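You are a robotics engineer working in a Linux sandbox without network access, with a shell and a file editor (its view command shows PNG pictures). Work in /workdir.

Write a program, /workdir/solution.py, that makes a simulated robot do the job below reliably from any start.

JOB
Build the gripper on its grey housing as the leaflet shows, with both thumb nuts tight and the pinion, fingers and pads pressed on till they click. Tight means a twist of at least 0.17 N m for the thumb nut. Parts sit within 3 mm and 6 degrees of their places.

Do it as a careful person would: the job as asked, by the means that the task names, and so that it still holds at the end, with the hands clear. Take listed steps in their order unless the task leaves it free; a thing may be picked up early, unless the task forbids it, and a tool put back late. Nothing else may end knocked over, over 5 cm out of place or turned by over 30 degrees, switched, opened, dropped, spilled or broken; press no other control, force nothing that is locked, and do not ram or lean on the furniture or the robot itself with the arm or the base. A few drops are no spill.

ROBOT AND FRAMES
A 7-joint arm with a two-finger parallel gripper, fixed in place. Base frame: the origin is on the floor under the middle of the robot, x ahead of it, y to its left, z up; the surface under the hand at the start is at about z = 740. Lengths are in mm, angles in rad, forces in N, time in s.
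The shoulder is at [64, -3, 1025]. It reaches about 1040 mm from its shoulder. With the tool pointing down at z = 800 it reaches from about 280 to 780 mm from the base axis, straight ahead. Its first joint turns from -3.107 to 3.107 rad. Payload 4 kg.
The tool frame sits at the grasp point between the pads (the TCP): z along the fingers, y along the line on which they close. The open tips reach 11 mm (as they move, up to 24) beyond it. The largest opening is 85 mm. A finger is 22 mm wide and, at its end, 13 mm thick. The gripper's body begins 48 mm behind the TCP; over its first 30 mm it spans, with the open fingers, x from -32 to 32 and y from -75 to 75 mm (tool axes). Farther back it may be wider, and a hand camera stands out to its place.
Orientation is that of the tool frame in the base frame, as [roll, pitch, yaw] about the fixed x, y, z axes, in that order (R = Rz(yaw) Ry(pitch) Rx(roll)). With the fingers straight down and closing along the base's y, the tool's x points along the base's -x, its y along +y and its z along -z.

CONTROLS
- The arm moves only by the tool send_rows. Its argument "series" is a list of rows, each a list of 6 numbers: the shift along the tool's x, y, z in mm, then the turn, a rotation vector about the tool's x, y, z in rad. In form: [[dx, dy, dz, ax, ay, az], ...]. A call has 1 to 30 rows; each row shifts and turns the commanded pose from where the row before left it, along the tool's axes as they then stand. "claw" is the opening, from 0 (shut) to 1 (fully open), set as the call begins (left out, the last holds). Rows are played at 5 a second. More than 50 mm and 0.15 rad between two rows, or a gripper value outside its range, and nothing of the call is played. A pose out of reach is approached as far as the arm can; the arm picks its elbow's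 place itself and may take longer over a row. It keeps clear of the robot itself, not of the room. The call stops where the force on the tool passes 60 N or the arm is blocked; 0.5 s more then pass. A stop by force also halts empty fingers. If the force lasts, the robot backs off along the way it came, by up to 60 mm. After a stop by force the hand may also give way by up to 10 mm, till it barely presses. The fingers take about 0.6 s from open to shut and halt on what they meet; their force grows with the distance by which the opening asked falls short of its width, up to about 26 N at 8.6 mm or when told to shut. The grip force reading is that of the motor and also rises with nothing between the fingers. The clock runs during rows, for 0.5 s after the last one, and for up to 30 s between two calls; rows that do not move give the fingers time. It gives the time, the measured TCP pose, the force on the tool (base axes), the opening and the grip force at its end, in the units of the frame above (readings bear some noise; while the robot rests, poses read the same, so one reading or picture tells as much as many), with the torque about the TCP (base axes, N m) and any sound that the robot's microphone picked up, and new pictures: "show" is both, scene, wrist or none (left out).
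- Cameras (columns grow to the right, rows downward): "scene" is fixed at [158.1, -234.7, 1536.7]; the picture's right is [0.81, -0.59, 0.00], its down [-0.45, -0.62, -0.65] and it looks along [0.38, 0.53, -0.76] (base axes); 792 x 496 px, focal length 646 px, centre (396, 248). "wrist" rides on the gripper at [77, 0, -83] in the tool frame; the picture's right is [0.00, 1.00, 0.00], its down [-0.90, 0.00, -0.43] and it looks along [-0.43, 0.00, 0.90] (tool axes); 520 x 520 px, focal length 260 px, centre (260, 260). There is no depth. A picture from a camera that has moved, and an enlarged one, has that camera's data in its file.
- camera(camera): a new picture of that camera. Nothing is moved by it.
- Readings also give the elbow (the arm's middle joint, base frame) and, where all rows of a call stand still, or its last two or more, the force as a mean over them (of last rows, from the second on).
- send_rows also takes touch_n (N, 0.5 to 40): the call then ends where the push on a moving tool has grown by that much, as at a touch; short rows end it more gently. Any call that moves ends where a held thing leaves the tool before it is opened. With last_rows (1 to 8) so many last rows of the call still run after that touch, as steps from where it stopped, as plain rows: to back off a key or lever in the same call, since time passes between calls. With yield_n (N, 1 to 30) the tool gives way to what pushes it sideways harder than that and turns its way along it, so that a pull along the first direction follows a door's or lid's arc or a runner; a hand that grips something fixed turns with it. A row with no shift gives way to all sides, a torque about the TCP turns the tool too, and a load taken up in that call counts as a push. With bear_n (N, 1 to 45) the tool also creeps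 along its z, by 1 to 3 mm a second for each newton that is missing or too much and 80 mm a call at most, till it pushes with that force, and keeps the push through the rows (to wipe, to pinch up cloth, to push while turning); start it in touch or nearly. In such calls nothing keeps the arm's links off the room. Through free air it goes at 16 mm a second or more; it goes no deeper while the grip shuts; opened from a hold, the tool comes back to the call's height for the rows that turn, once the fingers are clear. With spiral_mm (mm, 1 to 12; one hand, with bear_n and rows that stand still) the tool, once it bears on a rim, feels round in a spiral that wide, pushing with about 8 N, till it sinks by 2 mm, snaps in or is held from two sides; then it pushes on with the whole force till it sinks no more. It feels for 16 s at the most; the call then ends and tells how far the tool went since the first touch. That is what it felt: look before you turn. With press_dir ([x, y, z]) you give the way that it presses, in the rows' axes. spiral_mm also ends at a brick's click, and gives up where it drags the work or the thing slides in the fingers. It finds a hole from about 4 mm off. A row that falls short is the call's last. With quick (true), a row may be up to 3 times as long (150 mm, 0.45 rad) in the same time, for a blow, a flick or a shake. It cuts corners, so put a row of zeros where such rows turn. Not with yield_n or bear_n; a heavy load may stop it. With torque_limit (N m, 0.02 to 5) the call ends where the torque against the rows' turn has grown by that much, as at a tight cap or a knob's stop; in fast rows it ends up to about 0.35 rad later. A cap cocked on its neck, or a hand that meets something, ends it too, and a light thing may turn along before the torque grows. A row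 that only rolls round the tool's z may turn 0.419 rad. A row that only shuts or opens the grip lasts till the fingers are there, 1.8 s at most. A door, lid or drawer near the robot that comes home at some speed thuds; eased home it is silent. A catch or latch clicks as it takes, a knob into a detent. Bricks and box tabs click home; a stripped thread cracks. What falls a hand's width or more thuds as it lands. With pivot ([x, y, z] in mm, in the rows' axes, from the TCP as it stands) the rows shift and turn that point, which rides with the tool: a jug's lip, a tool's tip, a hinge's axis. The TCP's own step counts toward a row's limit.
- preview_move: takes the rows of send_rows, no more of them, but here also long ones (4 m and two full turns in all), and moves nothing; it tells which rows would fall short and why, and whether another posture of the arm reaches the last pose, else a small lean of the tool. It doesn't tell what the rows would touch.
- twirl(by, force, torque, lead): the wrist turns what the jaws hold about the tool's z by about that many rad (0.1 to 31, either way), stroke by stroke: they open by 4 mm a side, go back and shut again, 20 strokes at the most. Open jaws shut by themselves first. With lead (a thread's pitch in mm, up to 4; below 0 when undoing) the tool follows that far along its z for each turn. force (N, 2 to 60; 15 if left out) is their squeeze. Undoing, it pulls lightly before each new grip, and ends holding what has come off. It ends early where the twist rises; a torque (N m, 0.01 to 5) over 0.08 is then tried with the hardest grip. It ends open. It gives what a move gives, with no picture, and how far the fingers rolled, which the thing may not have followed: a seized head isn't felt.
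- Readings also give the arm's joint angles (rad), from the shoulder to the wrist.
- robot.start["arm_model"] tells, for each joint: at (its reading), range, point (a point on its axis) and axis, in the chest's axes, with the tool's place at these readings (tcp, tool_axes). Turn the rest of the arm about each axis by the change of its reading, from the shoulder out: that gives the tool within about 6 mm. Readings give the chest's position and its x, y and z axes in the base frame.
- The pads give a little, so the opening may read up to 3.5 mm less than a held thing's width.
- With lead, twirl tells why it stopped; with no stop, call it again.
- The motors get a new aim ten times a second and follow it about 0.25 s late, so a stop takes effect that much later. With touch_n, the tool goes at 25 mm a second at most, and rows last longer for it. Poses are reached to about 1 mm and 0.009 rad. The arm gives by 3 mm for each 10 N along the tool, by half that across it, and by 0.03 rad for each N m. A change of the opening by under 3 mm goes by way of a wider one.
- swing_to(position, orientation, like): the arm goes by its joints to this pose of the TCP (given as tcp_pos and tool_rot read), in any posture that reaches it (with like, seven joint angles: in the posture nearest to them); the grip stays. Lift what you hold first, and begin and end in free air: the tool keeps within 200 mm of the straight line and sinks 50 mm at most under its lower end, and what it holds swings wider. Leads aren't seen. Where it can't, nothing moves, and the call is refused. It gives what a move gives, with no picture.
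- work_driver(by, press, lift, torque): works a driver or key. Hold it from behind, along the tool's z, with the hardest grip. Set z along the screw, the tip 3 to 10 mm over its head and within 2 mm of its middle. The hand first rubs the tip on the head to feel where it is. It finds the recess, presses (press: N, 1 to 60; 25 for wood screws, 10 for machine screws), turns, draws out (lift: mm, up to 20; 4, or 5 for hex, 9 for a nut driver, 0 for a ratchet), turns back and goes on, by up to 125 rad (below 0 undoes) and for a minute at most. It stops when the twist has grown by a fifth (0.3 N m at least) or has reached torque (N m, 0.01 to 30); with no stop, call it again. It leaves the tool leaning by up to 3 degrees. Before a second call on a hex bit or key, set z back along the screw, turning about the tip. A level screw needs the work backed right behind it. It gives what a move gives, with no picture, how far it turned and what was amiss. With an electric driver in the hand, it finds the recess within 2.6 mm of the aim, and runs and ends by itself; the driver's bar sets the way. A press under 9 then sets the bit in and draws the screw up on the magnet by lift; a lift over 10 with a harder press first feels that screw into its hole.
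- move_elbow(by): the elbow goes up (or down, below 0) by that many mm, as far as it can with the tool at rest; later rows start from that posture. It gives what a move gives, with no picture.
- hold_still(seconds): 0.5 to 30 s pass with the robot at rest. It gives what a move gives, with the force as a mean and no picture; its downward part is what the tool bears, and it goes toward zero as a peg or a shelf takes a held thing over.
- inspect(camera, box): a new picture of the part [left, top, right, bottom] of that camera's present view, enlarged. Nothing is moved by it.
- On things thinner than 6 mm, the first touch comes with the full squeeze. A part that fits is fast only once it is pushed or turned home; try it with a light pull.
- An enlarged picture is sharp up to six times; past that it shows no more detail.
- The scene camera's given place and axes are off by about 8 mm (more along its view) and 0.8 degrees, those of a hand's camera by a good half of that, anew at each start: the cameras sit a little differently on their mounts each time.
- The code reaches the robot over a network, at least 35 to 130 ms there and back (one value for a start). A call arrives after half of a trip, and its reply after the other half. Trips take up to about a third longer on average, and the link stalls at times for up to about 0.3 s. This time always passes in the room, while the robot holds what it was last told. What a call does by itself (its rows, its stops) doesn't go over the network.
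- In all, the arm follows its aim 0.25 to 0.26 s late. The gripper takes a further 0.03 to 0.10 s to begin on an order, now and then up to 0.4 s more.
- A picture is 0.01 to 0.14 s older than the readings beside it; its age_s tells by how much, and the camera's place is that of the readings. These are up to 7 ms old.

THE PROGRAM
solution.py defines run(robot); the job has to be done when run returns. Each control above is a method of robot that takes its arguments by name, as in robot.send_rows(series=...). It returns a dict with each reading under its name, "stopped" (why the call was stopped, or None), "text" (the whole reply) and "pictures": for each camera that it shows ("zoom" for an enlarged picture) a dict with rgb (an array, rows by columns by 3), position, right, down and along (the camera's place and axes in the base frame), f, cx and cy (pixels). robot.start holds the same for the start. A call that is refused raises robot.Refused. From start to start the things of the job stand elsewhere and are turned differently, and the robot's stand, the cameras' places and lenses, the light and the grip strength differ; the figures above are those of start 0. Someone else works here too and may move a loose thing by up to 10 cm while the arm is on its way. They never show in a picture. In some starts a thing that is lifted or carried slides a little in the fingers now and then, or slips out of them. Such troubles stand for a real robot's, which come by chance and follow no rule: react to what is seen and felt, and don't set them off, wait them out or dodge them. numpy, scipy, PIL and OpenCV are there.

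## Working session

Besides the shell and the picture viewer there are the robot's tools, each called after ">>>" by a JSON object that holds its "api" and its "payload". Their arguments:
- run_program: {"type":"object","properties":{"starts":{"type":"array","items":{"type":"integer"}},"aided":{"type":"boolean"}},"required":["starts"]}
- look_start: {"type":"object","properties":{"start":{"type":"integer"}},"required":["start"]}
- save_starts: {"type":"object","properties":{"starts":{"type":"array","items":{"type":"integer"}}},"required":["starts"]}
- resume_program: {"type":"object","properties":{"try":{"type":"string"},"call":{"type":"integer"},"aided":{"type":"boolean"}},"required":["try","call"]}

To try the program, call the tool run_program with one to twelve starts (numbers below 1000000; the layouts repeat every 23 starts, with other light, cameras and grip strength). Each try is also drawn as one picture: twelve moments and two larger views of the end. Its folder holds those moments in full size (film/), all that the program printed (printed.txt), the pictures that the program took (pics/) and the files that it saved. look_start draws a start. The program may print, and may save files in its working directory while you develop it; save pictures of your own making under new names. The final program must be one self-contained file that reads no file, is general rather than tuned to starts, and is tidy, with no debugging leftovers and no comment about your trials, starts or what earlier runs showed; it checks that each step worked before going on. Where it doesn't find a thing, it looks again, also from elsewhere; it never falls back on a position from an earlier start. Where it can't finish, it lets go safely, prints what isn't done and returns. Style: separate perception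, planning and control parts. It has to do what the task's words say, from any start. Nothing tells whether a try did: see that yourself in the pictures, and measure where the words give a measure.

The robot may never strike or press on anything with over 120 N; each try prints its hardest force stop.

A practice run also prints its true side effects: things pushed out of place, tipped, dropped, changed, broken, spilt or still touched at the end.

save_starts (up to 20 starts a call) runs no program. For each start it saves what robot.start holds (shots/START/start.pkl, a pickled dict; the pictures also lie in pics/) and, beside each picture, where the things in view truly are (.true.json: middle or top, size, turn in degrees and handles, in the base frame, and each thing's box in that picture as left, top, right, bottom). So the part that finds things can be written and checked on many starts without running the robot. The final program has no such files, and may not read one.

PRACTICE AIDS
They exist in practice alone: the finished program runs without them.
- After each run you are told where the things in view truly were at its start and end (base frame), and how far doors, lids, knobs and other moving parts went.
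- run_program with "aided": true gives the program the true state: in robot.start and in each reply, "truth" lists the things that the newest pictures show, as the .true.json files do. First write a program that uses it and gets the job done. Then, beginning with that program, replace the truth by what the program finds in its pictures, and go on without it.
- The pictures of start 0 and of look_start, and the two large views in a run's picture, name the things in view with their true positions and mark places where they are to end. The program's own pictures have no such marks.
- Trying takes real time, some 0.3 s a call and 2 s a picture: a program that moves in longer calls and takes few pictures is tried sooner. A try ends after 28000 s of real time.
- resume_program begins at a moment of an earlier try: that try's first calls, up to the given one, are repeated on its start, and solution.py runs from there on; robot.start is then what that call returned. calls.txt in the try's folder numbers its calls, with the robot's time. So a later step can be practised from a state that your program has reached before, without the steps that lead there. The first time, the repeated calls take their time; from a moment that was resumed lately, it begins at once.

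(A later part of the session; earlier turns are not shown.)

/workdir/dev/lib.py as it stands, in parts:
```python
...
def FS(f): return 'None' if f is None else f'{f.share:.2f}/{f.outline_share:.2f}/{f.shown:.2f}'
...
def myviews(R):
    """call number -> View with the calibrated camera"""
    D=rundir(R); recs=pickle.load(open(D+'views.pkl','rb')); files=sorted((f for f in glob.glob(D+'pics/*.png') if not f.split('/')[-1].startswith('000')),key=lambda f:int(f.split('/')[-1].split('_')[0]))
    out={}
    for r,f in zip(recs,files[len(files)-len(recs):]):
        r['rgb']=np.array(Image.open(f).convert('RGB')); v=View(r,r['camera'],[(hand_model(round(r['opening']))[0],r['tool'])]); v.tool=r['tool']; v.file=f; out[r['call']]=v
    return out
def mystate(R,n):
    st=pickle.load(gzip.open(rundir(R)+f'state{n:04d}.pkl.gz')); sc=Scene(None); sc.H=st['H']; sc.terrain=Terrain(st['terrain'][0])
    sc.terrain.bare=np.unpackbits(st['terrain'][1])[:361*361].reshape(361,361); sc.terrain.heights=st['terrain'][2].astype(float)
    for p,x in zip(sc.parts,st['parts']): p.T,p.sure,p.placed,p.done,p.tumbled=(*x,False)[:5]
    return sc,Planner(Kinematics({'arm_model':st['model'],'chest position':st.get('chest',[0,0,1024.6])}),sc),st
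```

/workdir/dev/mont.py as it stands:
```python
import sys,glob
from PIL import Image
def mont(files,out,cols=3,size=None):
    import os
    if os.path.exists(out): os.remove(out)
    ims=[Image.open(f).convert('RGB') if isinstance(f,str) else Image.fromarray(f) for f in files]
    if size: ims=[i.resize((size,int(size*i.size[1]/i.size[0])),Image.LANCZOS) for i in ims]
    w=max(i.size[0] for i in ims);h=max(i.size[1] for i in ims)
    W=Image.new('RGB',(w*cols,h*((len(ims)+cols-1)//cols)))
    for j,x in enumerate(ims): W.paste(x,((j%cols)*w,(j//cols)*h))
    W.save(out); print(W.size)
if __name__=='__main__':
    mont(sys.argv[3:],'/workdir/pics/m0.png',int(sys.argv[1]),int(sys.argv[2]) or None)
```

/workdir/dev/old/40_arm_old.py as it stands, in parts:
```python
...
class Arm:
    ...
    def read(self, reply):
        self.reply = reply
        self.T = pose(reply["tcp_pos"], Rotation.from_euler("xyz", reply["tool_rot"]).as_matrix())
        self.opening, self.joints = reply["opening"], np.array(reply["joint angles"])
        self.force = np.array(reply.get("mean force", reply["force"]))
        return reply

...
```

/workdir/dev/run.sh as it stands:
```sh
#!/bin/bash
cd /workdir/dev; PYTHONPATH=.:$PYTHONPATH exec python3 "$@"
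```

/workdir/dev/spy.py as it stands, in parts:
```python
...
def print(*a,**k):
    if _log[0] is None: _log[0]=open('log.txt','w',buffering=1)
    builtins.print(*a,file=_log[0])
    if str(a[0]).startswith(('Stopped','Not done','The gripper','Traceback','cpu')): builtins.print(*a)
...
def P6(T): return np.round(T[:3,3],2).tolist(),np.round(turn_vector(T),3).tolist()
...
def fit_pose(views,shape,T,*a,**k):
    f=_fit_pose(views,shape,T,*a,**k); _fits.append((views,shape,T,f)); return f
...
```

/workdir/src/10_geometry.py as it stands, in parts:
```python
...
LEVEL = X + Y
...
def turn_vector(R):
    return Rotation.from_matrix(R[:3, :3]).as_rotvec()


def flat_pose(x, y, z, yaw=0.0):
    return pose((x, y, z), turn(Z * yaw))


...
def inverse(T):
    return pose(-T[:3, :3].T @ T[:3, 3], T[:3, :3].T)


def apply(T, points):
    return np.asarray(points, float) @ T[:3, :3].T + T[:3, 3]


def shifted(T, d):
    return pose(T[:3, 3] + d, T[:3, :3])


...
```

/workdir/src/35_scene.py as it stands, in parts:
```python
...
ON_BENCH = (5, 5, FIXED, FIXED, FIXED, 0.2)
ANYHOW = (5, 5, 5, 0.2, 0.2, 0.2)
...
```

```bash
cd /workdir; cat src/20_view.py src/30_find.py; cat dev/lib.py
```

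```text
# ----------------------------------------------------------------------------
# Perception: pictures, and the fit of a model's edges to them
# ----------------------------------------------------------------------------

def stated_camera(picture):
    axes = np.array([picture["right"], picture["down"], picture["along"]], float).T
    return pose(picture["position"], Rotation.from_matrix(axes).as_matrix())


def range_to(eye, rays, screens):
    """How far along each ray the first of the (shape, pose) pairs is."""
    ranges = np.full(len(rays), np.inf)
    for shape, T in screens:
        passing = np.linalg.norm(np.cross(apply(T, shape.middle) - eye, rays), axis=1)
        if (passing < shape.radius).any():
            depths = cast(shape.bulk, apply(inverse(T), eye), rays @ T[:3, :3])[0]
            ranges = np.minimum(ranges, depths)
    return ranges


def in_sight(eye, points, screens):
    return range_to(eye, unit(points - eye), screens) > np.linalg.norm(points - eye, axis=1) - 1


class View:
    """A picture, its camera's pose, and the (shape, pose) pairs that may hide things in it."""

    def __init__(self, picture, camera, screens=()):
        self.rgb = np.asarray(picture["rgb"])
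        self.camera, self.screens = camera, list(screens)
        self.f = float(picture["f"])
        self.centre = np.array([picture["cx"], picture["cy"]], float) - 0.5
        self.size = np.array(self.rgb.shape[1::-1])
        self.tone = cv2.GaussianBlur(np.sqrt(self.rgb.astype(np.float32) + 8) * 16, (0, 0), 0.9)

    @property
    def eye(self):
        return self.camera[:3, 3]

    def project(self, points, camera=None):
        q = apply(inverse(self.camera if camera is None else camera), points)
        return q[..., :2] / np.maximum(q[..., 2:], 1.0) * self.f + self.centre

    def rays(self, pixels):
        q = (np.asarray(pixels, float) - self.centre) / self.f
        return unit(np.concatenate([q, np.ones_like(q[..., :1])], -1) @ self.camera[:3, :3].T)

    def on_level(self, pixels, z):
        rays = self.rays(pixels)
        return self.eye + rays * ((z - self.eye[2]) / np.minimum(rays[..., 2:], -1e-3))

    def inside(self, pixels, margin=0):
        return ((pixels >= margin) & (pixels <= self.size - 1 - margin)).all(-1)

    def sample(self, image, pixels):
        p = pixels.astype(np.float32)
        return cv2.remap(image, p[..., 0], p[..., 1], cv2.INTER_LINEAR,
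                         borderMode=cv2.BORDER_REPLICATE)


class EdgeScan:
    """The picture's contrast across each visible edge of a model at a supposed pose."""

    def __init__(self, view, shape, T, reach, screened=True):
        self.view = view
        eye = apply(inverse(T), view.eye)
        sharp, eased, along, across, is_mark = shape.edges(eye)
        keep, outline = shape.visible(eye, sharp, across, is_mark)
        world, self.facing = apply(T, eased), keep.sum()
        keep[keep] = in_sight(view.eye, world[keep], view.screens * screened)
        pixels = view.project(world)
        tangent = view.project(apply(T, eased + 0.1 * along)) - pixels
        self.scale = view.f / np.linalg.norm(apply(T, shape.middle) - view.eye)
        keep &= view.inside(pixels, 3) & (np.linalg.norm(tangent, axis=1) > 0.03 * self.scale)
        self.points, self.pixels, self.outline = eased[keep], pixels[keep], outline[keep]
        tangent = unit(tangent[keep])
        self.normal = np.c_[tangent[:, 1], -tangent[:, 0]]
        self.half = int(np.ceil(reach * self.scale)) + 2
        self.strength = np.zeros((len(self.points), 2 * self.half + 1), np.float32)
        if len(self.points) and reach:
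            self._measure(tangent)

    def _measure(self, tangent):
        steps = np.arange(-self.half - 1, self.half + 2)[None, :, None]
        grid = self.pixels[:, None] + steps * self.normal[:, None]
        spread = np.clip(0.4 * self.scale, 1.0, 3.0)
        rows = [self.view.sample(self.view.tone, grid + k * spread * tangent[:, None])
                for k in (-1, 0, 1)]
        profile = sum(rows) / 3
        across = np.linalg.norm(profile[:, 2:] - profile[:, :-2], axis=2) / 2
        lengthwise = np.linalg.norm(rows[2] - rows[0], axis=2)[:, 1:-1] / (2 * spread)
        self.strength = np.maximum(across - lengthwise, 0)

    def offsets(self, T, camera=None):
        """How far each edge point moves across its edge (pixels) with the model at T."""
        moved = self.view.project(apply(T, self.points), camera) - self.pixels
        return (moved * self.normal).sum(1)

    def score(self, moves, slope, blur):
        """The mean edge evidence after each of the moves, which shift the edges by `slope`."""
        every = 1 + len(self.points) // 500
        evidence = (self.strength / (self.strength + 4))[::every]
        evidence = cv2.GaussianBlur(evidence, (0, 1), max(0.5, blur * self.scale))
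        offsets = moves.astype(np.float32) @ slope[::every].T.astype(np.float32)
        columns = np.clip(offsets + (self.half + 0.5), 0, 2 * self.half).astype(np.int32)
        return evidence[np.arange(len(evidence)), columns].mean(-1)

    def match(self, expected, width):
        """For each point, the offset of the best edge near the expected one, and its weight."""
        s = self.strength
        left, mid, right = s[:, :-2], s[:, 1:-1], s[:, 2:]
        place = np.arange(1, s.shape[1] - 1) - self.half \
            + 0.5 * (left - right) / np.minimum(left - 2 * mid + right, -1e-6)
        sigma = max(1.0, width * self.scale)
        worth = mid * ((mid >= left) & (mid > right) & (mid > 1.2))
        worth = worth * np.exp(-0.5 * np.minimum(((place - expected[:, None]) / sigma) ** 2, 99))
        rows, best = np.arange(len(s)), worth.argmax(1)
        found = worth[rows, best] > 0.2
        weight = np.where(found, mid[rows, best] / (mid[rows, best] + 4), 0)
        return np.where(found, place[rows, best], expected), weight


class EdgeMap:
    """A view's edges, sorted by direction and widened, to try very many rough poses quickly.

    The edges of the view's screens are left out.
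    """

    BINS = 12

    def __init__(self, view, place, reach, cell):
        self.view, self.slack = view, int(reach / cell)
        self.shrink = np.linalg.norm(place - view.eye) / view.f / cell
        slopes = np.stack([cv2.Sobel(view.tone, -1, k, 1 - k, scale=0.125) for k in (1, 0)], -1)
        tensor = np.einsum("...ci,...cj->...ij", slopes, slopes)
        turn2 = tensor[..., 0, 0] - tensor[..., 1, 1] + 2j * tensor[..., 0, 1]
        strength = np.maximum(np.sqrt(np.abs(turn2)) - 1, 0)
        wide = cv2.getStructuringElement(cv2.MORPH_ELLIPSE, (2 * int(0.7 / self.shrink) + 1,) * 2)
        layers = []
        for angle, known in zip(np.arange(self.BINS) * 2 * np.pi / self.BINS, self._known()):
            layer = strength / (strength + 3) * ramp(np.cos(np.angle(turn2) - angle), 0.55, 0.9)
            layer = cv2.dilate((layer * (known == 0)).astype(np.float32), wide)
            layer = cv2.resize(layer, None, fx=self.shrink, fy=self.shrink,
                               interpolation=cv2.INTER_AREA)
            layers.append(np.pad(cv2.GaussianBlur(layer, (0, 0), 0.6), self.slack + 1) - 0.22)
        self.windows = sliding_window_view(np.array(layers), (2 * self.slack + 1,) * 2, (1, 2))

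    def _bins(self, scan, roll=0.0):
        angles = np.arctan2(scan.normal[:, 1], scan.normal[:, 0]) + roll
        return np.rint(angles / np.pi * self.BINS).astype(int) % self.BINS

    def _known(self):
        """For each direction, a mask of where the screens have such edges."""
        masks = np.zeros((self.BINS, *self.view.rgb.shape[:2]), np.uint8)
        for shape, T in self.view.screens:
            scan = EdgeScan(self.view, shape, T, 0)
            half = 0.7 * shape.step * scan.scale * scan.normal[:, ::-1] * (1, -1)
            ends = np.rint([scan.pixels - half, scan.pixels + half]).astype(int).tolist()
            for k, a, b in zip(self._bins(scan), *ends):
                for mask in (masks[k - 1], masks[k], masks[(k + 1) % self.BINS]):
                    cv2.line(mask, a, b, 1, int(1.2 / self.shrink) + 1)
        return masks

    def match(self, shape, T, rolls=(0.0,), screened=True):
        """A (score, pose) pair for each roll of T about the line of sight, at its best shift."""
        view, middle = self.view, apply(T, shape.middle)
        scan = EdgeScan(view, shape, T, 0, screened)
        every, ray, found = 1 + len(scan.points) // 160, unit(middle - view.eye), []
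        pixel, width = view.project(middle), self.windows.shape[-1]
        for roll in rolls:
            rolled = turned(T, ray * roll, middle)
            cells = (view.project(apply(rolled, scan.points[::every])) + 0.5) * self.shrink + 0.5
            columns, rows = np.clip(np.rint(cells).astype(int), 0, self.windows.shape[1] - 1).T
            score = self.windows[self._bins(scan, roll)[::every], rows, columns].sum(0) * every
            shift = np.array(divmod(score.argmax(), width))[::-1] - self.slack
            place = view.on_level(pixel + shift / self.shrink, middle[2])
            found.append((float(score.max()), shifted(rolled, place - middle)))
        return found


class Fit:
    """A fitted pose and how well the pictures bear it out.

    shown: the share of the edges facing the cameras that nothing hides. share, outline_share:
    the shares of those edges, and of the outline among them, that were found in their places.
    quality: both in one figure.
    """

    def __init__(self, T, scans):
        self.T = T
        hits, outline = [], []
        for scan in scans:
            offset, weight = scan.match(scan.offsets(T), 0.3)
            close = np.abs(offset - scan.offsets(T)) < max(0.35 * scan.scale, 0.9)
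            hits.append(close & (weight > 0.3))
            outline.append(scan.outline)
        hits, outline = np.concatenate(hits), np.concatenate(outline)
        self.shown = len(hits) / max(1, sum(scan.facing for scan in scans))
        self.merit = (1 + outline) @ np.where(hits, 1, -0.7)
        self.share = hits.mean() if len(hits) else 0.0
        self.outline_share = hits[outline].mean() if outline.any() else 0.0
        self.quality = min((self.share + self.outline_share) / 2, self.share + 0.1)


def robust_step(jacobian, misfit, weight, width, deviation, sigma):
    """One Gauss-Newton step on edge misfits (mm), drawn towards a prior."""
    weight = weight / (1 + (misfit / (0.5 * width)) ** 2)
    prior = (0.6 / np.maximum(sigma, 1e-6)) ** 2
    normal = jacobian.T @ (jacobian * weight[:, None]) + np.diag(prior)
    return np.linalg.solve(normal, jacobian.T @ (weight * misfit) - prior * deviation)


def fit_pose(views, shape, T, search, sigma, axes=None, pivot=None):
    """Fit a model's edges near pose T.

    The six freedoms are shifts along and turns about `axes`, at the point `pivot`. Each is
    first searched over +-search on a grid, then refined under a prior of spread sigma.
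    """
    frame = pose(apply(T, shape.middle) if pivot is None else pivot, axes)
    arm = np.linalg.norm(apply(T, shape.corners) - frame[:3, 3], axis=1).max()
    lever = np.array([1, 1, 1, arm, arm, arm])

    def at(v):
        return frame @ twist(v) @ inverse(frame) @ T

    def scan_at(v, reach):
        scans = [EdgeScan(view, shape, at(v), reach) for view in views]
        scans = [s for s in scans if len(s.points)]
        slopes = [np.array([s.offsets(at(v + d)) for d in np.diag(0.01 / lever)]).T * lever / 0.01
                  for s in scans]
        return scans, slopes

    v, span = np.zeros(6), np.array(search, float) * lever
    while span.max() > 0:
        step = max(0.6, span.max() / 8)
        scans, slopes = scan_at(v, np.linalg.norm(span) + step)
        if not scans:
            break
        ticks = [np.arange(-np.rint(s / step), np.rint(s / step) + 1) * step for s in span]
        grid = np.array(list(itertools.product(*ticks))) / lever
        score = sum(len(s.points) * s.score(grid, j, 0.5 * step) for s, j in zip(scans, slopes))
        v = v + grid[(score - 0.02 * np.abs(grid * lever).sum(1)).argmax()]
        span = np.minimum(span, 1.5 * step) * (step > 0.6)
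    for width in (0.8, 0.5, 0.35, 0.3):
        scans, slopes = scan_at(v, 3 * width)
        if not scans:
            return None
        origin = v
        for _ in range(2):
            misfit, weight = [], []
            for s, j in zip(scans, slopes):
                offset, w = s.match(j @ (v - origin), width)
                misfit.append((offset - j @ (v - origin)) / s.scale)
                weight.append(w)
            jacobian = np.vstack([j / s.scale for s, j in zip(scans, slopes)])
            v = v + robust_step(jacobian, np.concatenate(misfit), np.concatenate(weight), width,
                                v, np.array(sigma, float))
    return Fit(at(v), scans)


def calibrate(shots, mount, shape, T):
    """The hand camera's mount and a level, fixed thing's pose, from (view, tool pose) pairs."""
    seen = []
    for view, tool in shots:
        view.camera = tool @ mount
        rough = fit_pose([view], shape, T, (12, 12, 12, 0, 0, 0), (20, 20, 20, 0.02, 0.02, 0.05))
        seen.append(inverse(view.camera) @ rough.T)

    def unpack(v):
        return mount @ twist(v[:6]), shifted(T, v[6:9]) @ flat_pose(0, 0, 0, v[9])

    def disagreement(v):
        m, t = unpack(v)
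        gaps = [apply(tool @ m @ s, shape.corners[::9]) - apply(t, shape.corners[::9])
                for (_, tool), s in zip(shots, seen)]
        return np.r_[np.ravel(gaps), 0.2 * v[:3]]

    v = least_squares(disagreement, np.zeros(10), loss="soft_l1", f_scale=0.5).x
    nudge = np.array([1, 1, 1, 0.01, 0.01, 0.01, 1, 1, 1, 0.01]) * 0.01
    for width in (1.0, 0.6, 0.4, 0.3, 0.3):
        rows, scans = [], []
        m, t = unpack(v)
        for view, tool in shots:
            view.camera = tool @ m
            scan = EdgeScan(view, shape, t, 3 * width)
            offset, weight = scan.match(np.zeros(len(scan.points)), width)
            slope = [scan.offsets(t2, tool @ m2) for m2, t2 in map(unpack, v + np.diag(nudge))]
            rows.append(np.c_[np.array(slope).T / nudge / scan.scale, offset / scan.scale, weight])
            scans.append(scan)
        rows = np.vstack(rows)
        v = v + robust_step(rows[:, :10], rows[:, 10], rows[:, 11], width, v, 2000 * nudge)
    return m, Fit(t, scans), [Fit(t, [scan]).share for scan in scans]


# ----------------------------------------------------------------------------
# Perception: finding things in wide pictures by their colour and silhouette
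# ----------------------------------------------------------------------------

def paint(view, shape, T, mask, origin=(0, 0)):
    """Fill a shape's silhouette into a mask whose first pixel is `origin` of the view."""
    for solid in shape.bulk:
        corners = apply(T, solid.corners)
        if (apply(inverse(view.camera), corners)[:, 2] > 1).all():
            pixels = np.clip(view.project(corners) - origin, -3000, 3000)
            hull = cv2.convexHull(np.rint(pixels * 8).astype(np.int32))
            cv2.fillConvexPoly(mask, hull, 255, cv2.LINE_AA, 3)
    return mask


class ColourMaps:
    """How well each pixel of a wide view matches each colour, judged against the bench's own."""

    def __init__(self, view, screens=()):
        self.view = view
        log = np.log(cv2.GaussianBlur(view.rgb.astype(np.float32), (0, 0), 0.7) + 6)
        tint = np.dstack([log[..., 0] - log[..., 1], log[..., 2] - log[..., 1], log.mean(2)])
        hidden = np.zeros(view.rgb.shape[:2], np.uint8)
        for shape, T in view.screens + list(screens):
            paint(view, shape, T, hidden)
        self.open = (cv2.dilate(hidden, np.ones((5, 5), np.uint8)) == 0).astype(np.float32)
        green = (tint[..., 0] + tint[..., 1] < -0.2) & (tint[..., :2].max(2) < 0.1) \
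            & (tint[..., 1] > -0.6) & (view.rgb[..., 1] > 60)
        bench = np.median(tint[green] if green.any() else tint.reshape(-1, 3), axis=0)
        red, blue, light = np.moveaxis(tint - bench.astype(np.float32), 2, 0)
        dull = ramp(red, 0.55, 0.42) * ramp(blue, -0.16, -0.06) * ramp(blue - red, 0.3, 0.15)
        plain = dull * ramp(red + 0.5 * blue, 0.09, 0.17)
        jet = plain * ramp(light, -0.25, -0.45)
        dark = np.maximum(jet, dull * ramp(light, -0.55, -0.8))
        self.maps = {
            "bench": ramp(np.hypot(red + 0.5 * np.maximum(blue, 0), 0.7 * blue), 0.17, 0.09)
            * ramp(light, -1.0, -0.7),
            "red": ramp(red, 0.38, 0.58) * ramp(blue + 0.3 * red, -0.15, 0.0),
            "blue": ramp(blue - red, 0.2, 0.38) * ramp(blue, 0.12, 0.22),
            "yellow": ramp(blue, -0.15, -0.32) * ramp(red, 0.05, 0.15),
            "black": cv2.morphologyEx(dark, cv2.MORPH_CLOSE, np.ones((7, 7), np.uint8)),
            "jet": jet,
            "grey": plain * ramp(light, 0.1, -0.15),
            "white": plain * ramp(light, -0.8, -0.55),
            "bright": plain * ramp(light, -0.35, -0.1)}
        glare = ramp(view.rgb[..., :2].min(2).astype(np.float32), 215, 240) * ramp(red, 0.05, 0.15)
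        self.maps["brass"] = np.maximum(self.maps["yellow"], glare)

    def shows(self, points):
        """Which of the points lie in the picture and are not covered by a known thing."""
        pixels = self.view.project(points)
        return self.view.inside(pixels, 2) & (self.view.sample(self.open, pixels[None])[0] > 0.5)

    def seeds(self, colour, size, height, wanted, count):
        """The bench places under the most distinct patches of a colour and about that size."""
        view = self.view
        blur = 0.3 * size * view.f / (view.eye[2] - BENCH_Z) * abs(view.camera[2, 2])
        patch = self.maps[colour] * self.open
        peak = cv2.GaussianBlur(patch, (0, 0), blur) - cv2.GaussianBlur(patch, (0, 0), 2.5 * blur)
        window = np.ones((2 * int(blur) + 3,) * 2, np.uint8)
        rows, columns = np.nonzero((peak == cv2.dilate(peak, window)) & (peak > 0.05))
        order = np.argsort(-peak[rows, columns])
        places = view.on_level(np.c_[columns, rows][order], BENCH_Z + height)
        return [p for p in places if wanted(p)][:count]

    def match(self, shape, colour, T, reach):
        """The best score of the shape's silhouette within `reach` mm of T, and the pose there."""
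        view, middle = self.view, apply(T, shape.middle)
        depth = apply(inverse(view.camera), middle)[2]
        if depth < 1.5 * shape.radius:
            return 0.0, T
        scale = view.f / depth
        rim, slack = int(np.clip(4 * scale, 2, 6)), int(reach * scale) + 1
        pixels = view.project(apply(T, shape.corners))
        origin = np.floor(pixels.min(0)).astype(int) - rim - 2
        size = np.ceil(pixels.max(0)).astype(int) + rim + 3 - origin
        body = paint(view, shape, T, np.zeros(size[::-1], np.uint8), origin)
        body = ramp(body.astype(np.float32), 100, 255)
        halo = cv2.dilate(body, np.ones((2 * rim + 1,) * 2, np.uint8)) \
            - cv2.dilate(body, np.ones((3, 3), np.uint8))
        shift = np.c_[np.eye(2), slack - origin]
        seen, own, bench = (cv2.warpAffine(m, shift, tuple(map(int, size + 2 * slack)))
                            for m in (self.open, self.maps[colour], self.maps["bench"]))

        def mean(values, over):
            total, area = (cv2.matchTemplate(m, over, cv2.TM_CCORR) for m in (values * seen, seen))
            return total / np.maximum(area, 0.6 * over.sum())

        score = mean(own, body) - mean(0.9 * own + 0.4 * (1 - bench), halo)
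        row, column = np.unravel_index(score.argmax(), score.shape)
        place = view.on_level(view.project(middle) + (column - slack, row - slack), middle[2])
        return float(score[row, column]), shifted(T, place - middle)

    def spot(self, shape, colour, rest, yaws, wanted, count):
        """Likely (score, pose) pairs of a thing that lies on the bench in a resting pose."""
        size, height = np.median(shape.high - shape.low), apply(rest, shape.middle)[2]
        found = []
        for seed in self.seeds(colour, size, height, wanted, count):
            tries = [self.match(shape, colour, flat_pose(*seed[:2], BENCH_Z, yaw) @ rest,
                                shape.radius) for yaw in yaws]
            best = max(tries, key=lambda t: t[0])[1]
            step, middle = Z * 6 / shape.radius, apply(best, shape.middle)
            tries = [self.match(shape, colour, turned(best, k * step, middle), 5)
                     for k in (0, -0.5, -0.25, 0.25, 0.5)]
            found.append(max(tries, key=lambda t: t[0]))
        return sorted(found, key=lambda t: -t[0])


class Terrain:
    """Where bare bench was seen. Any large patch of something else counts as a steep hill."""

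    CELL, HALF, SLOPES, TOP = 5.0, 180, (8.0, 2.4), 290.0

    def __init__(self, H):
        ticks = np.arange(-self.HALF, self.HALF + 1) * self.CELL
        self.local = np.stack(np.meshgrid(ticks, ticks, [0.0], indexing="ij"), -1)[:, :, 0]
        self.frame = H
        self.bare = np.zeros(self.local.shape[:2], np.uint8)
        self.heights = np.full(self.bare.shape, self.TOP)

    def add(self, maps):
        pixels = maps.view.project(apply(self.frame, self.local))
        self.bare |= maps.view.inside(pixels) \
            & (maps.view.sample(maps.maps["bench"] * maps.open, pixels) > 0.5)
        round_housing = (np.abs(self.local[..., :2]) < (140, 110)).all(-1)
        ground = cv2.morphologyEx(self.bare | round_housing, cv2.MORPH_CLOSE,
                                  np.ones((21, 21), np.uint8))
        rise = distance_transform_edt(ground == 0, sampling=self.CELL * np.array(self.SLOPES))
        self.heights = np.minimum(rise, self.TOP)

    def _cells(self, points):
        index = np.rint(apply(inverse(self.frame), points)[..., :2] / self.CELL).astype(int)
        return tuple(np.clip(index + self.HALF, 0, 2 * self.HALF).T)

    def height(self, points):
        return self.heights[self._cells(points)]

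    def is_bare(self, points):
        return self.bare[self._cells(points)] > 0
import glob,json,pickle,sys,time,gzip
for f in sorted(glob.glob('/workdir/src/*.py')): exec(compile(open(f).read(),f,'exec'))
_s=open('/workdir/dev/spy.py').read(); exec(_s[_s.index('def P6'):_s.index('_n=[0]')])
def FS(f): return 'None' if f is None else f'{f.share:.2f}/{f.outline_share:.2f}/{f.shown:.2f}'
sys.path.insert(0,'/workdir/dev')
from mont import mont
def load(i):
    d=pickle.load(open(f'/workdir/shots/{i}/start.pkl','rb'))
    t={}
    for c in('scene','wrist'):
        for x in json.load(open(f'/workdir/shots/{i}/pics/000_{c}.true.json'))['things']:
            t.setdefault((x['name'],*x['centre']),x)[c]=x.get('box')
    return d,list(t.values())
from PIL import Image
def runviews(R,mount=None):
    out=[]; m0=None
    for j in sorted(glob.glob(f'/workdir/runs/{R}*/pics/*.json')):
        if 'true' in j: continue
        p=json.load(open(j)); p['rgb']=np.array(Image.open(j[:-4]+'png').convert('RGB')); v=View(p,stated_camera(p)); v.name=j.split('/')[-1]; out.append(v)
    return out

def rundir(R): return sorted(glob.glob(f'/workdir/runs/{R}*'))[-1]+'/'
def myviews(R):
    """call number -> View with the calibrated camera"""
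    D=rundir(R); recs=pickle.load(open(D+'views.pkl','rb')); files=sorted((f for f in glob.glob(D+'pics/*.png') if not f.split('/')[-1].startswith('000')),key=lambda f:int(f.split('/')[-1].split('_')[0]))
    out={}
    for r,f in zip(recs,files[len(files)-len(recs):]):
        r['rgb']=np.array(Image.open(f).convert('RGB')); v=View(r,r['camera'],[(hand_model(round(r['opening']))[0],r['tool'])]); v.tool=r['tool']; v.file=f; out[r['call']]=v
    return out
def mystate(R,n):
    st=pickle.load(gzip.open(rundir(R)+f'state{n:04d}.pkl.gz')); sc=Scene(None); sc.H=st['H']; sc.terrain=Terrain(st['terrain'][0])
    sc.terrain.bare=np.unpackbits(st['terrain'][1])[:361*361].reshape(361,361); sc.terrain.heights=st['terrain'][2].astype(float)
    for p,x in zip(sc.parts,st['parts']): p.T,p.sure,p.placed,p.done,p.tumbled=(*x,False)[:5]
    return sc,Planner(Kinematics({'arm_model':st['model'],'chest position':st.get('chest',[0,0,1024.6])}),sc),st
```

```bash
cd /workdir; grep -E "housing|onseat|inhand" runs/030_start9/log.txt | cut -c1-250; grep -n -B14 "identify blue rack False at \[580" runs/030_start9/log.txt | cut -c1-170; for r in 030_start3 030_start7 029_start1 029_start5; do grep "housing" runs/$r/log.txt | cut -c1-250; done; cat src/15_kit.py | sed -n 95,236p
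```

```text
  housing 4.1s ([621.8, 170.23, 740.82], [-0.0, 0.0, -1.573]) ([-2.5, -0.24, -2.96], [0.005, -0.004, 0.012]) [0.66, 0.6, 0.53, 0.62, 0.71, 0.78, 0.64]
  inhand servo [('0.81/0.83/0.87', [0.02, 0.13, 0.05], [0.0, 0.0, -0.0]), ('0.83/0.86/0.87', [0.0, 0.16, 0.07], [-0.0, 0.0, -0.002]), ('0.87/0.89/0.88', [-0.96, -0.04, 1.47], [0.001, 0.017, -0.001]), ('0.72/0.84/0.86', [-0.01, 0.0, 3.1], [0.0, 0.04, 
  onseat servo 0.91/0.94/0.75 views=2 off [-0.08, -0.17, 0.49] [0.3, 0.2, 0.0] d017_seat_servo
  inhand pinion [('0.83/0.88/0.64', [0.1, -0.09, 0.2], [0.0, -0.0, -0.001]), ('0.83/0.87/0.64', [0.31, -0.06, -0.1], [-0.0, -0.0, -0.006]), ('0.84/0.87/0.64', [0.33, -0.11, -0.14], [0.0, -0.001, -0.001]), ('0.26/0.10/0.41', [-11.92, 0.04, 5.9], [-0.0
  onseat pinion 0.90/0.93/1.00 views=2 off [-0.32, -0.1, 0.51] [0.1, -0.0, 0.4] d021_seat_pinion
  onseat pinion 0.90/0.93/1.00 views=2 off [-0.1, -0.29, 0.68] [0.1, -0.1, 0.4] d024_seat_pinion
114-  tell thumb nut at the red end 0.57/0.73/1.00 n=2 0.7s ([543.8, 160.5, 747.8], 0, 0) [77, 75] d025_tell_thumb_nut_a
115-  confirm thumb nut at the red end True ([0.27, 1.24, -0.0], [-0.0, -0.0, 0.001])
116-  looked 1.0s unsure: ['blue rack']
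117-  suspects blue rack [[574.0, 37.0, 757.0]]
118-    #104 swing  t=226 p=[603.2, 63.7, 1001.6] F=[0.7, -0.3, 0.2] M=-0.01 o=0.1 j3=0.01 j7=1.50
119-  looked 0.2s unsure: ['blue rack']
120-  suspects blue rack [[573.0, 37.0, 757.0]]
121-    #106 swing  t=236 p=[601.0, 58.6, 1001.6] F=[-0.3, -0.3, 0.6] M=0.01 o=0.1 j3=0.04 j7=-1.47
122-  looked 0.2s unsure: ['blue rack']
123-  suspects blue rack [[573.0, 35.0, 757.0]]
124-    #108 swing  t=242 p=[513.0, 35.8, 927.1] F=[0.2, 0.3, -0.1] M=0.0 o=0.1 j3=-0.01 j7=-0.00
125-    #110 swing  t=244 p=[614.2, 44.3, 942.0] F=[-0.8, 0.0, 0.4] M=-0.01 o=0.1 j3=-0.00 j7=0.00
126-    #112 swing  t=250 p=[568.2, 74.3, 942.5] F=[0.4, 0.0, 0.5] M=0.02 o=0.1 j3=0.01 j7=1.84
127-    #114 swing  t=261 p=[574.2, 24.4, 907.1] F=[-0.1, 1.1, -0.6] M=0.05 o=0.1 j3=0.05 j7=-1.83
128:  identify blue rack False at [580.0, 43.0, 757.0] views=4 n=45 64s 0.59/0.56/0.89 False d026_ident_blue_rack
  housing 4.2s ([521.73, 270.04, 740.51], [-0.0, 0.0, -1.572]) ([-5.57, -1.47, -7.46], [0.004, -0.004, 0.001]) [0.61, 0.6, 0.58, 0.66, 0.62, 0.66, 0.6]
  housing 4.0s ([595.49, -213.19, 739.74], [-0.0, -0.0, -2.356]) ([-0.0, -4.54, -3.76], [-0.003, -0.0, -0.001]) [0.57, 0.6, 0.55, 0.65, 0.67, 0.68, 0.66]
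  housing 3.4s ([531.66, 347.86, 740.13], [-0.0, 0.0, -0.785]) ([2.81, -0.09, -3.95], [-0.012, -0.001, -0.004]) [0.77, 0.72, 0.56, 0.57, 0.78, 0.73, 0.59]
  housing 3.5s ([521.87, 219.98, 740.12], [0.0, 0.0, -1.57]) ([-3.57, 2.31, -7.95], [0.007, 0.003, -0.011]) [0.61, 0.56, 0.65, 0.61, 0.7, 0.64, 0.64]


class Part:
    """A part, its place in the assembly, and what is known of it at present.

    seat: its pose in the housing's frame. entry: how far above the seat it meets its mate.
    turns: how many turns about z look alike. base: the part whose true place decides the seat,
    by where it has the point `mate`, along the axes `follows`.
    reversible: whether it is the same upside down.
    T: its pose as last known. sure: whether the last look found it there.
    tumbled: whether it may lie anyhow since then. placed: whether it was put on its mate.
    done: whether it was fastened and checked too.
    doubts: poses that a closer look did not bear out. mishaps: grasps that failed on it.
    """

    def __init__(self, name, colour, shape, grips, seat, entry, turns=1, base=None,
                 fastening=None, reversible=False, mate=None, follows=LEVEL):
        self.name, self.colour, self.shape, self.grips = name, colour, shape, grips
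        self.seat, self.entry, self.turns, self.base = seat, entry, turns, base
        self.fastening, self.reversible, self.period = fastening, reversible, 2 * np.pi / turns
        self.mate, self.follows = seat[:3, 3] + entry * Z if mate is None else mate, follows
        self.points = np.vstack([s.surface(6.0) for s in shape.solids])
        self.upright = shape.set_down(-Z)
        self.sides = np.array([-Z] + [side for side in shape.firm_sides() if side[2] > -0.98])
        self.leeway, self.grain = np.clip(shape.radius, 28, 70), max(1.5, shape.radius / 22)
        self.step = min(4 * self.grain / shape.radius, 0.3)
        self.T, self.sure, self.tumbled, self.placed, self.done = None, False, False, False, False
        self.doubts, self.mishaps = [], []

    def headings(self):
        """Yaws to try, so close that the part's rim steps by a few mm."""
        step = np.clip(6 / self.shape.radius, 0.09, 0.3)
        return np.linspace(0, self.period, int(self.period / step) + 1, False)

    def aspects(self):
        """Directions from which the part may be seen, a step apart."""
        for polar in np.arange(self.step / 2, np.pi / (1 + self.reversible), self.step):
            count = int(self.period * np.sin(polar) / self.step) + 1
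            for azimuth in np.linspace(0, self.period, count, False):
                yield turn(Z * azimuth) @ turn(Y * polar) @ Z

    def settled(self, T):
        """The pose in which the part comes to lie if it is let go on the bench at T."""
        side = T[:3, :3] @ self.sides[(self.sides @ T[2, :3]).argmin()]
        foot = min(apply(T, self.shape.corners), key=lambda corner: corner[2])
        T = turned(T, turning(side, -Z), foot)
        return shifted(T, Z * (foot[2] - apply(T, self.shape.corners)[:, 2].min()))

    @property
    def place(self):
        return apply(self.T, self.shape.middle)

    def was_doubted(self, T):
        return any(is_near(other, doubt, 8, 0.3) for other in self.alike(T) for doubt in self.doubts)

    def alike(self, T):
        """The poses that look the same as T."""
        return [T @ flat_pose(0, 0, 0, self.period * i) for i in range(self.turns)]


def kit():
    """The parts in the order of the leaflet."""
    servo = Part("servo", "black", servo_shape(),
                 box_grips(22 * Z, (39.8, 19.8), 4, (1, 0))
                 + box_grips(28 * Z, (39.8, 19.8), 1, (3, 2))
                 + box_grips(10 * Z, (39.8, 19.8), 1, (4, 3)), pose((-10, 0, 26)), 14)
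    pinion = Part("pinion", "white", pinion_shape(),
                  round_grips(12.6, 16.1, 4, 0, 24) + round_grips(13.4, 16.1, 0.5, 1.5, 24)
                  + round_grips(4.5, 32, 5, 3, 14) + [Grip(9.05 * Z, Z, 18.1, 5, 4)],
                  pose((0, 0, 66.9)), 8, 14, servo, "click")
    on_bar = [Grip(np.array([-3, -10.45, 5]), Y, 35.9, 2, 6)]
    for x in (25, 50, 75):
        on_bar += [Grip(np.array([x, -20.1, 6]), Y, 16.6, 3, 6),
                   Grip(np.array([x, -22.4, 4.9]), Z, 9.8, 4, 6)]
    racks, nuts, fingers, pads = [], [], [], []
    for k, colour, half_width, pad_name, pad_colour in ((1, "blue", 11, "sensor", "yellow"),
                                                        (-1, "red", 9, "rubber", "black")):
        post = flat_pose(k * POST_X, 0, CHANNEL_Z, np.pi * (k > 0))
        racks.append(Part(f"{colour} rack", colour, rack_shape(),
                          box_grips(22 * Z, (12, 15), 8, (0, 0.6))
                          + box_grips(27 * Z, (12, 15), 3, (2, 3)) + on_bar,
                          post, 9, 1, pinion, mate=k * PITCH_RADIUS * Y + DECK_Z * Z, follows=X))
        nuts.append(Part(f"thumb nut at the {colour} end", "brass", nut_shape(),
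                         round_grips(7, 24.6, 4.5, 0, 24) + round_grips(12, 24.6, 4.5, 1.5, 24)
                         + round_grips(5.5, 24.6, 4.5, 1.5, 24) + [Grip(7 * Z, Z, 14, 5, 4)],
                         pose((k * STUD_X, 0, 82.2)), 7, 24, fastening="screw"))
        fingers.append(Part(f"{colour} finger", colour, finger_shape(half_width),
                            box_grips(72 * Z, (6, 2 * half_width), 9, (0, 1.5))
                            + box_grips(80 * Z, (6, 2 * half_width), 3, (2.5, 3))
                            + box_grips(45.8 * Z, (6, 34), 5, (3, 3))
                            + box_grips(10 * Z, (22, 25), 5, (2, 2)),
                            post @ pose(20.2 * Z), 14, 2, racks[-1], "click"))
        sleeve = (16.3, 2 * half_width + 9, 23.9)
        pads.append(Part(f"{pad_name} pad", pad_colour, pad_shape(half_width),
                         box_grips(12 * Z, sleeve, 7, (0, 0.6, 4))
                         + box_grips(17 * Z, sleeve, 2, (2, 2.5))
                         + box_grips(7 * Z, sleeve, 2, (3, 3.5)),
                         post @ pose(88.2 * Z), 18, 2, fingers[-1], "click"))
    across = [Grip(np.array([x, y, 4]), Y, width, 2.5, cost + abs(x) / 12)
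              for x in (0, -15, 15, -30, 30, -42, 42)
              for y, width, cost in ((0, 58, 0), (-19.3, 19.5, 3), (19.3, 19.5, 3))]
    on_edge = [Grip(np.array([x, y, 3.95]), Z, 7.9, 3, 6) for x in (-70, 0, 70) for y in (-19, 19)]
    cover = Part("cover", "white", cover_shape(), across + on_edge, pose(DECK_Z * Z), 24, 2,
                 reversible=True)
    return [servo, pinion, *racks, cover, *nuts, *fingers, *pads]


# ----------------------------------------------------------------------------
# The hand, in the tool frame
# ----------------------------------------------------------------------------

FULL_OPENING, PAD_WIDTH = 85.0, 22.0
EYE = np.array([77.0, 0.0, -83.0])


def tip_reach(opening):
    """How far the fingertips stand beyond the TCP: they swing on links 57.5 mm long."""
    return np.sqrt(57.5 ** 2 - (opening / 2 - 5.6) ** 2) - 33.0


@functools.lru_cache(None)
def hand_model(opening):
    """The shape of the hand at a whole number of mm of opening, and points all over it."""
    h, tip = opening / 2, tip_reach(opening)
    fingers, links = [], []
    for k in (1, -1):
        along_x = pose(R=np.array([k * Y, Z, k * X]).T)
        pad = [(h, tip), (h, tip - 38), (h + 14, tip - 38), (h + 13, tip)]
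        knuckle = [(h + 0.5, tip - 36), (h + 0.5, tip - 50), (h + 31, tip - 58),
                   (h + 31, tip - 46), (h + 14, tip - 35)]
        inner = [(h + 1, tip - 42), (5, -78), (19, -86), (h + 14, tip - 50)]
        outer = [(63, -35), (55, -96), (68, -96), (75, -35)]
        palm = [(0, -48), (0, -105), (38, -105), (47, -80), (20, -48)]
        fingers.append(Solid(pad, -PAD_WIDTH / 2, PAD_WIDTH / 2, frame=along_x))
        links += [Solid(outline, -half, half, frame=along_x)
                  for outline, half in ((knuckle, 14), (inner, 20), (outer, 14), (palm, 22))]
    body = [box(-32, 32, -30, 30, -105, -68), Cylinder(0, 0, 41, -250, -100),
            box(64, 100, -14, 14, -120, -82), box(-56, -30, -17, 17, -122, -84),
            box(30, 80, -48, 48, -170, -140)]
    points = [s.surface(spacing) for solids, spacing in ((fingers, 5), (links, 10), (body, 22))
              for s in solids]
    return Shape(fingers + links + body), np.vstack(points)
```

```bash
cd /workdir; cat > dev/t9.py <<'E'
exec(open('/workdir/dev/lib.py').read())
V=myviews('030_start9'); sc,pl,st=mystate('030_start9',96); p=sc.parts[2]
vs=[V[k] for k in (109,111,113,115)]
T0=None
for yaw in np.radians([-15,165]):
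    R=flat_pose(0,0,0,yaw); T=shifted(R,np.array([590,39,sc.bench])-apply(R,p.shape.middle)*LEVEL)
    f=fit_pose(vs,p.shape,T,(4,4,0,0,0,.03),ON_BENCH); print(yaw,FS(f),P6(f.T))
    if T0 is None or f.merit>T0.merit: T0=f
T=T0.T
f=fit_pose(vs,p.shape,T,(2,2,3,0,0,0),ANYHOW); print('any',FS(f),P6(f.T)); T=f.T
for v in vs:
    g=fit_pose([v],p.shape,T,(2,2,0,0,0,0),(3,3,3,.01,.01,.02),v.camera[:3,:3]); print(FS(g),np.round((g.T-T)[:3,3],2),np.round(v.camera[:3,:3].T@(apply(g.T,p.shape.middle)-apply(T,p.shape.middle)),2), np.round(np.degrees(turn_vector(g.T@inverse(T))),2))
print(P6(st['mount']))
E
dev/run.sh dev/t9.py
```

```text
python3.13: can't open file '/workdir/dev/dev/t9.py': [Errno 2] No such file or directory
```

```bash
cd /workdir; cat dev/run.sh; dev/run.sh t9.py
```

```text
#!/bin/bash
cd /workdir/dev; PYTHONPATH=.:$PYTHONPATH exec python3 "$@"
-0.2617993877991494 0.51/0.51/0.89 ([556.03, 58.94, 740.82], [-0.0, 0.0, -0.26])
2.8797932657906435 0.10/0.10/0.90 ([629.3, 18.29, 740.82], [-0.0, 0.0, 2.917])
any 0.58/0.55/0.89 ([556.03, 58.71, 741.63], [-0.007, -0.001, -0.258])
0.89/0.98/0.69 [-0.09 -0.01 -1.36] [ 0.04 -0.51  1.31] [ 0.16 -0.03  0.01]
0.74/0.79/0.85 [-0.45  0.24 -1.23] [-0.23 -0.28  1.44] [0.23 0.2  0.05]
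0.67/0.76/0.98 [-0.06 -1.06 -1.1 ] [-0.38  0.33  1.35] [ 0.03 -0.05  0.2 ]
0.87/0.87/1.00 [ 0.51  0.38 -1.47] [-0.39 -0.17  1.52] [ 0.08 -0.08  0.04]
([80.09, -1.5, -86.07], [-0.344, -0.346, 1.555])
```

View /workdir/runs/030_start3/d049_ident_blue_finger.jpg

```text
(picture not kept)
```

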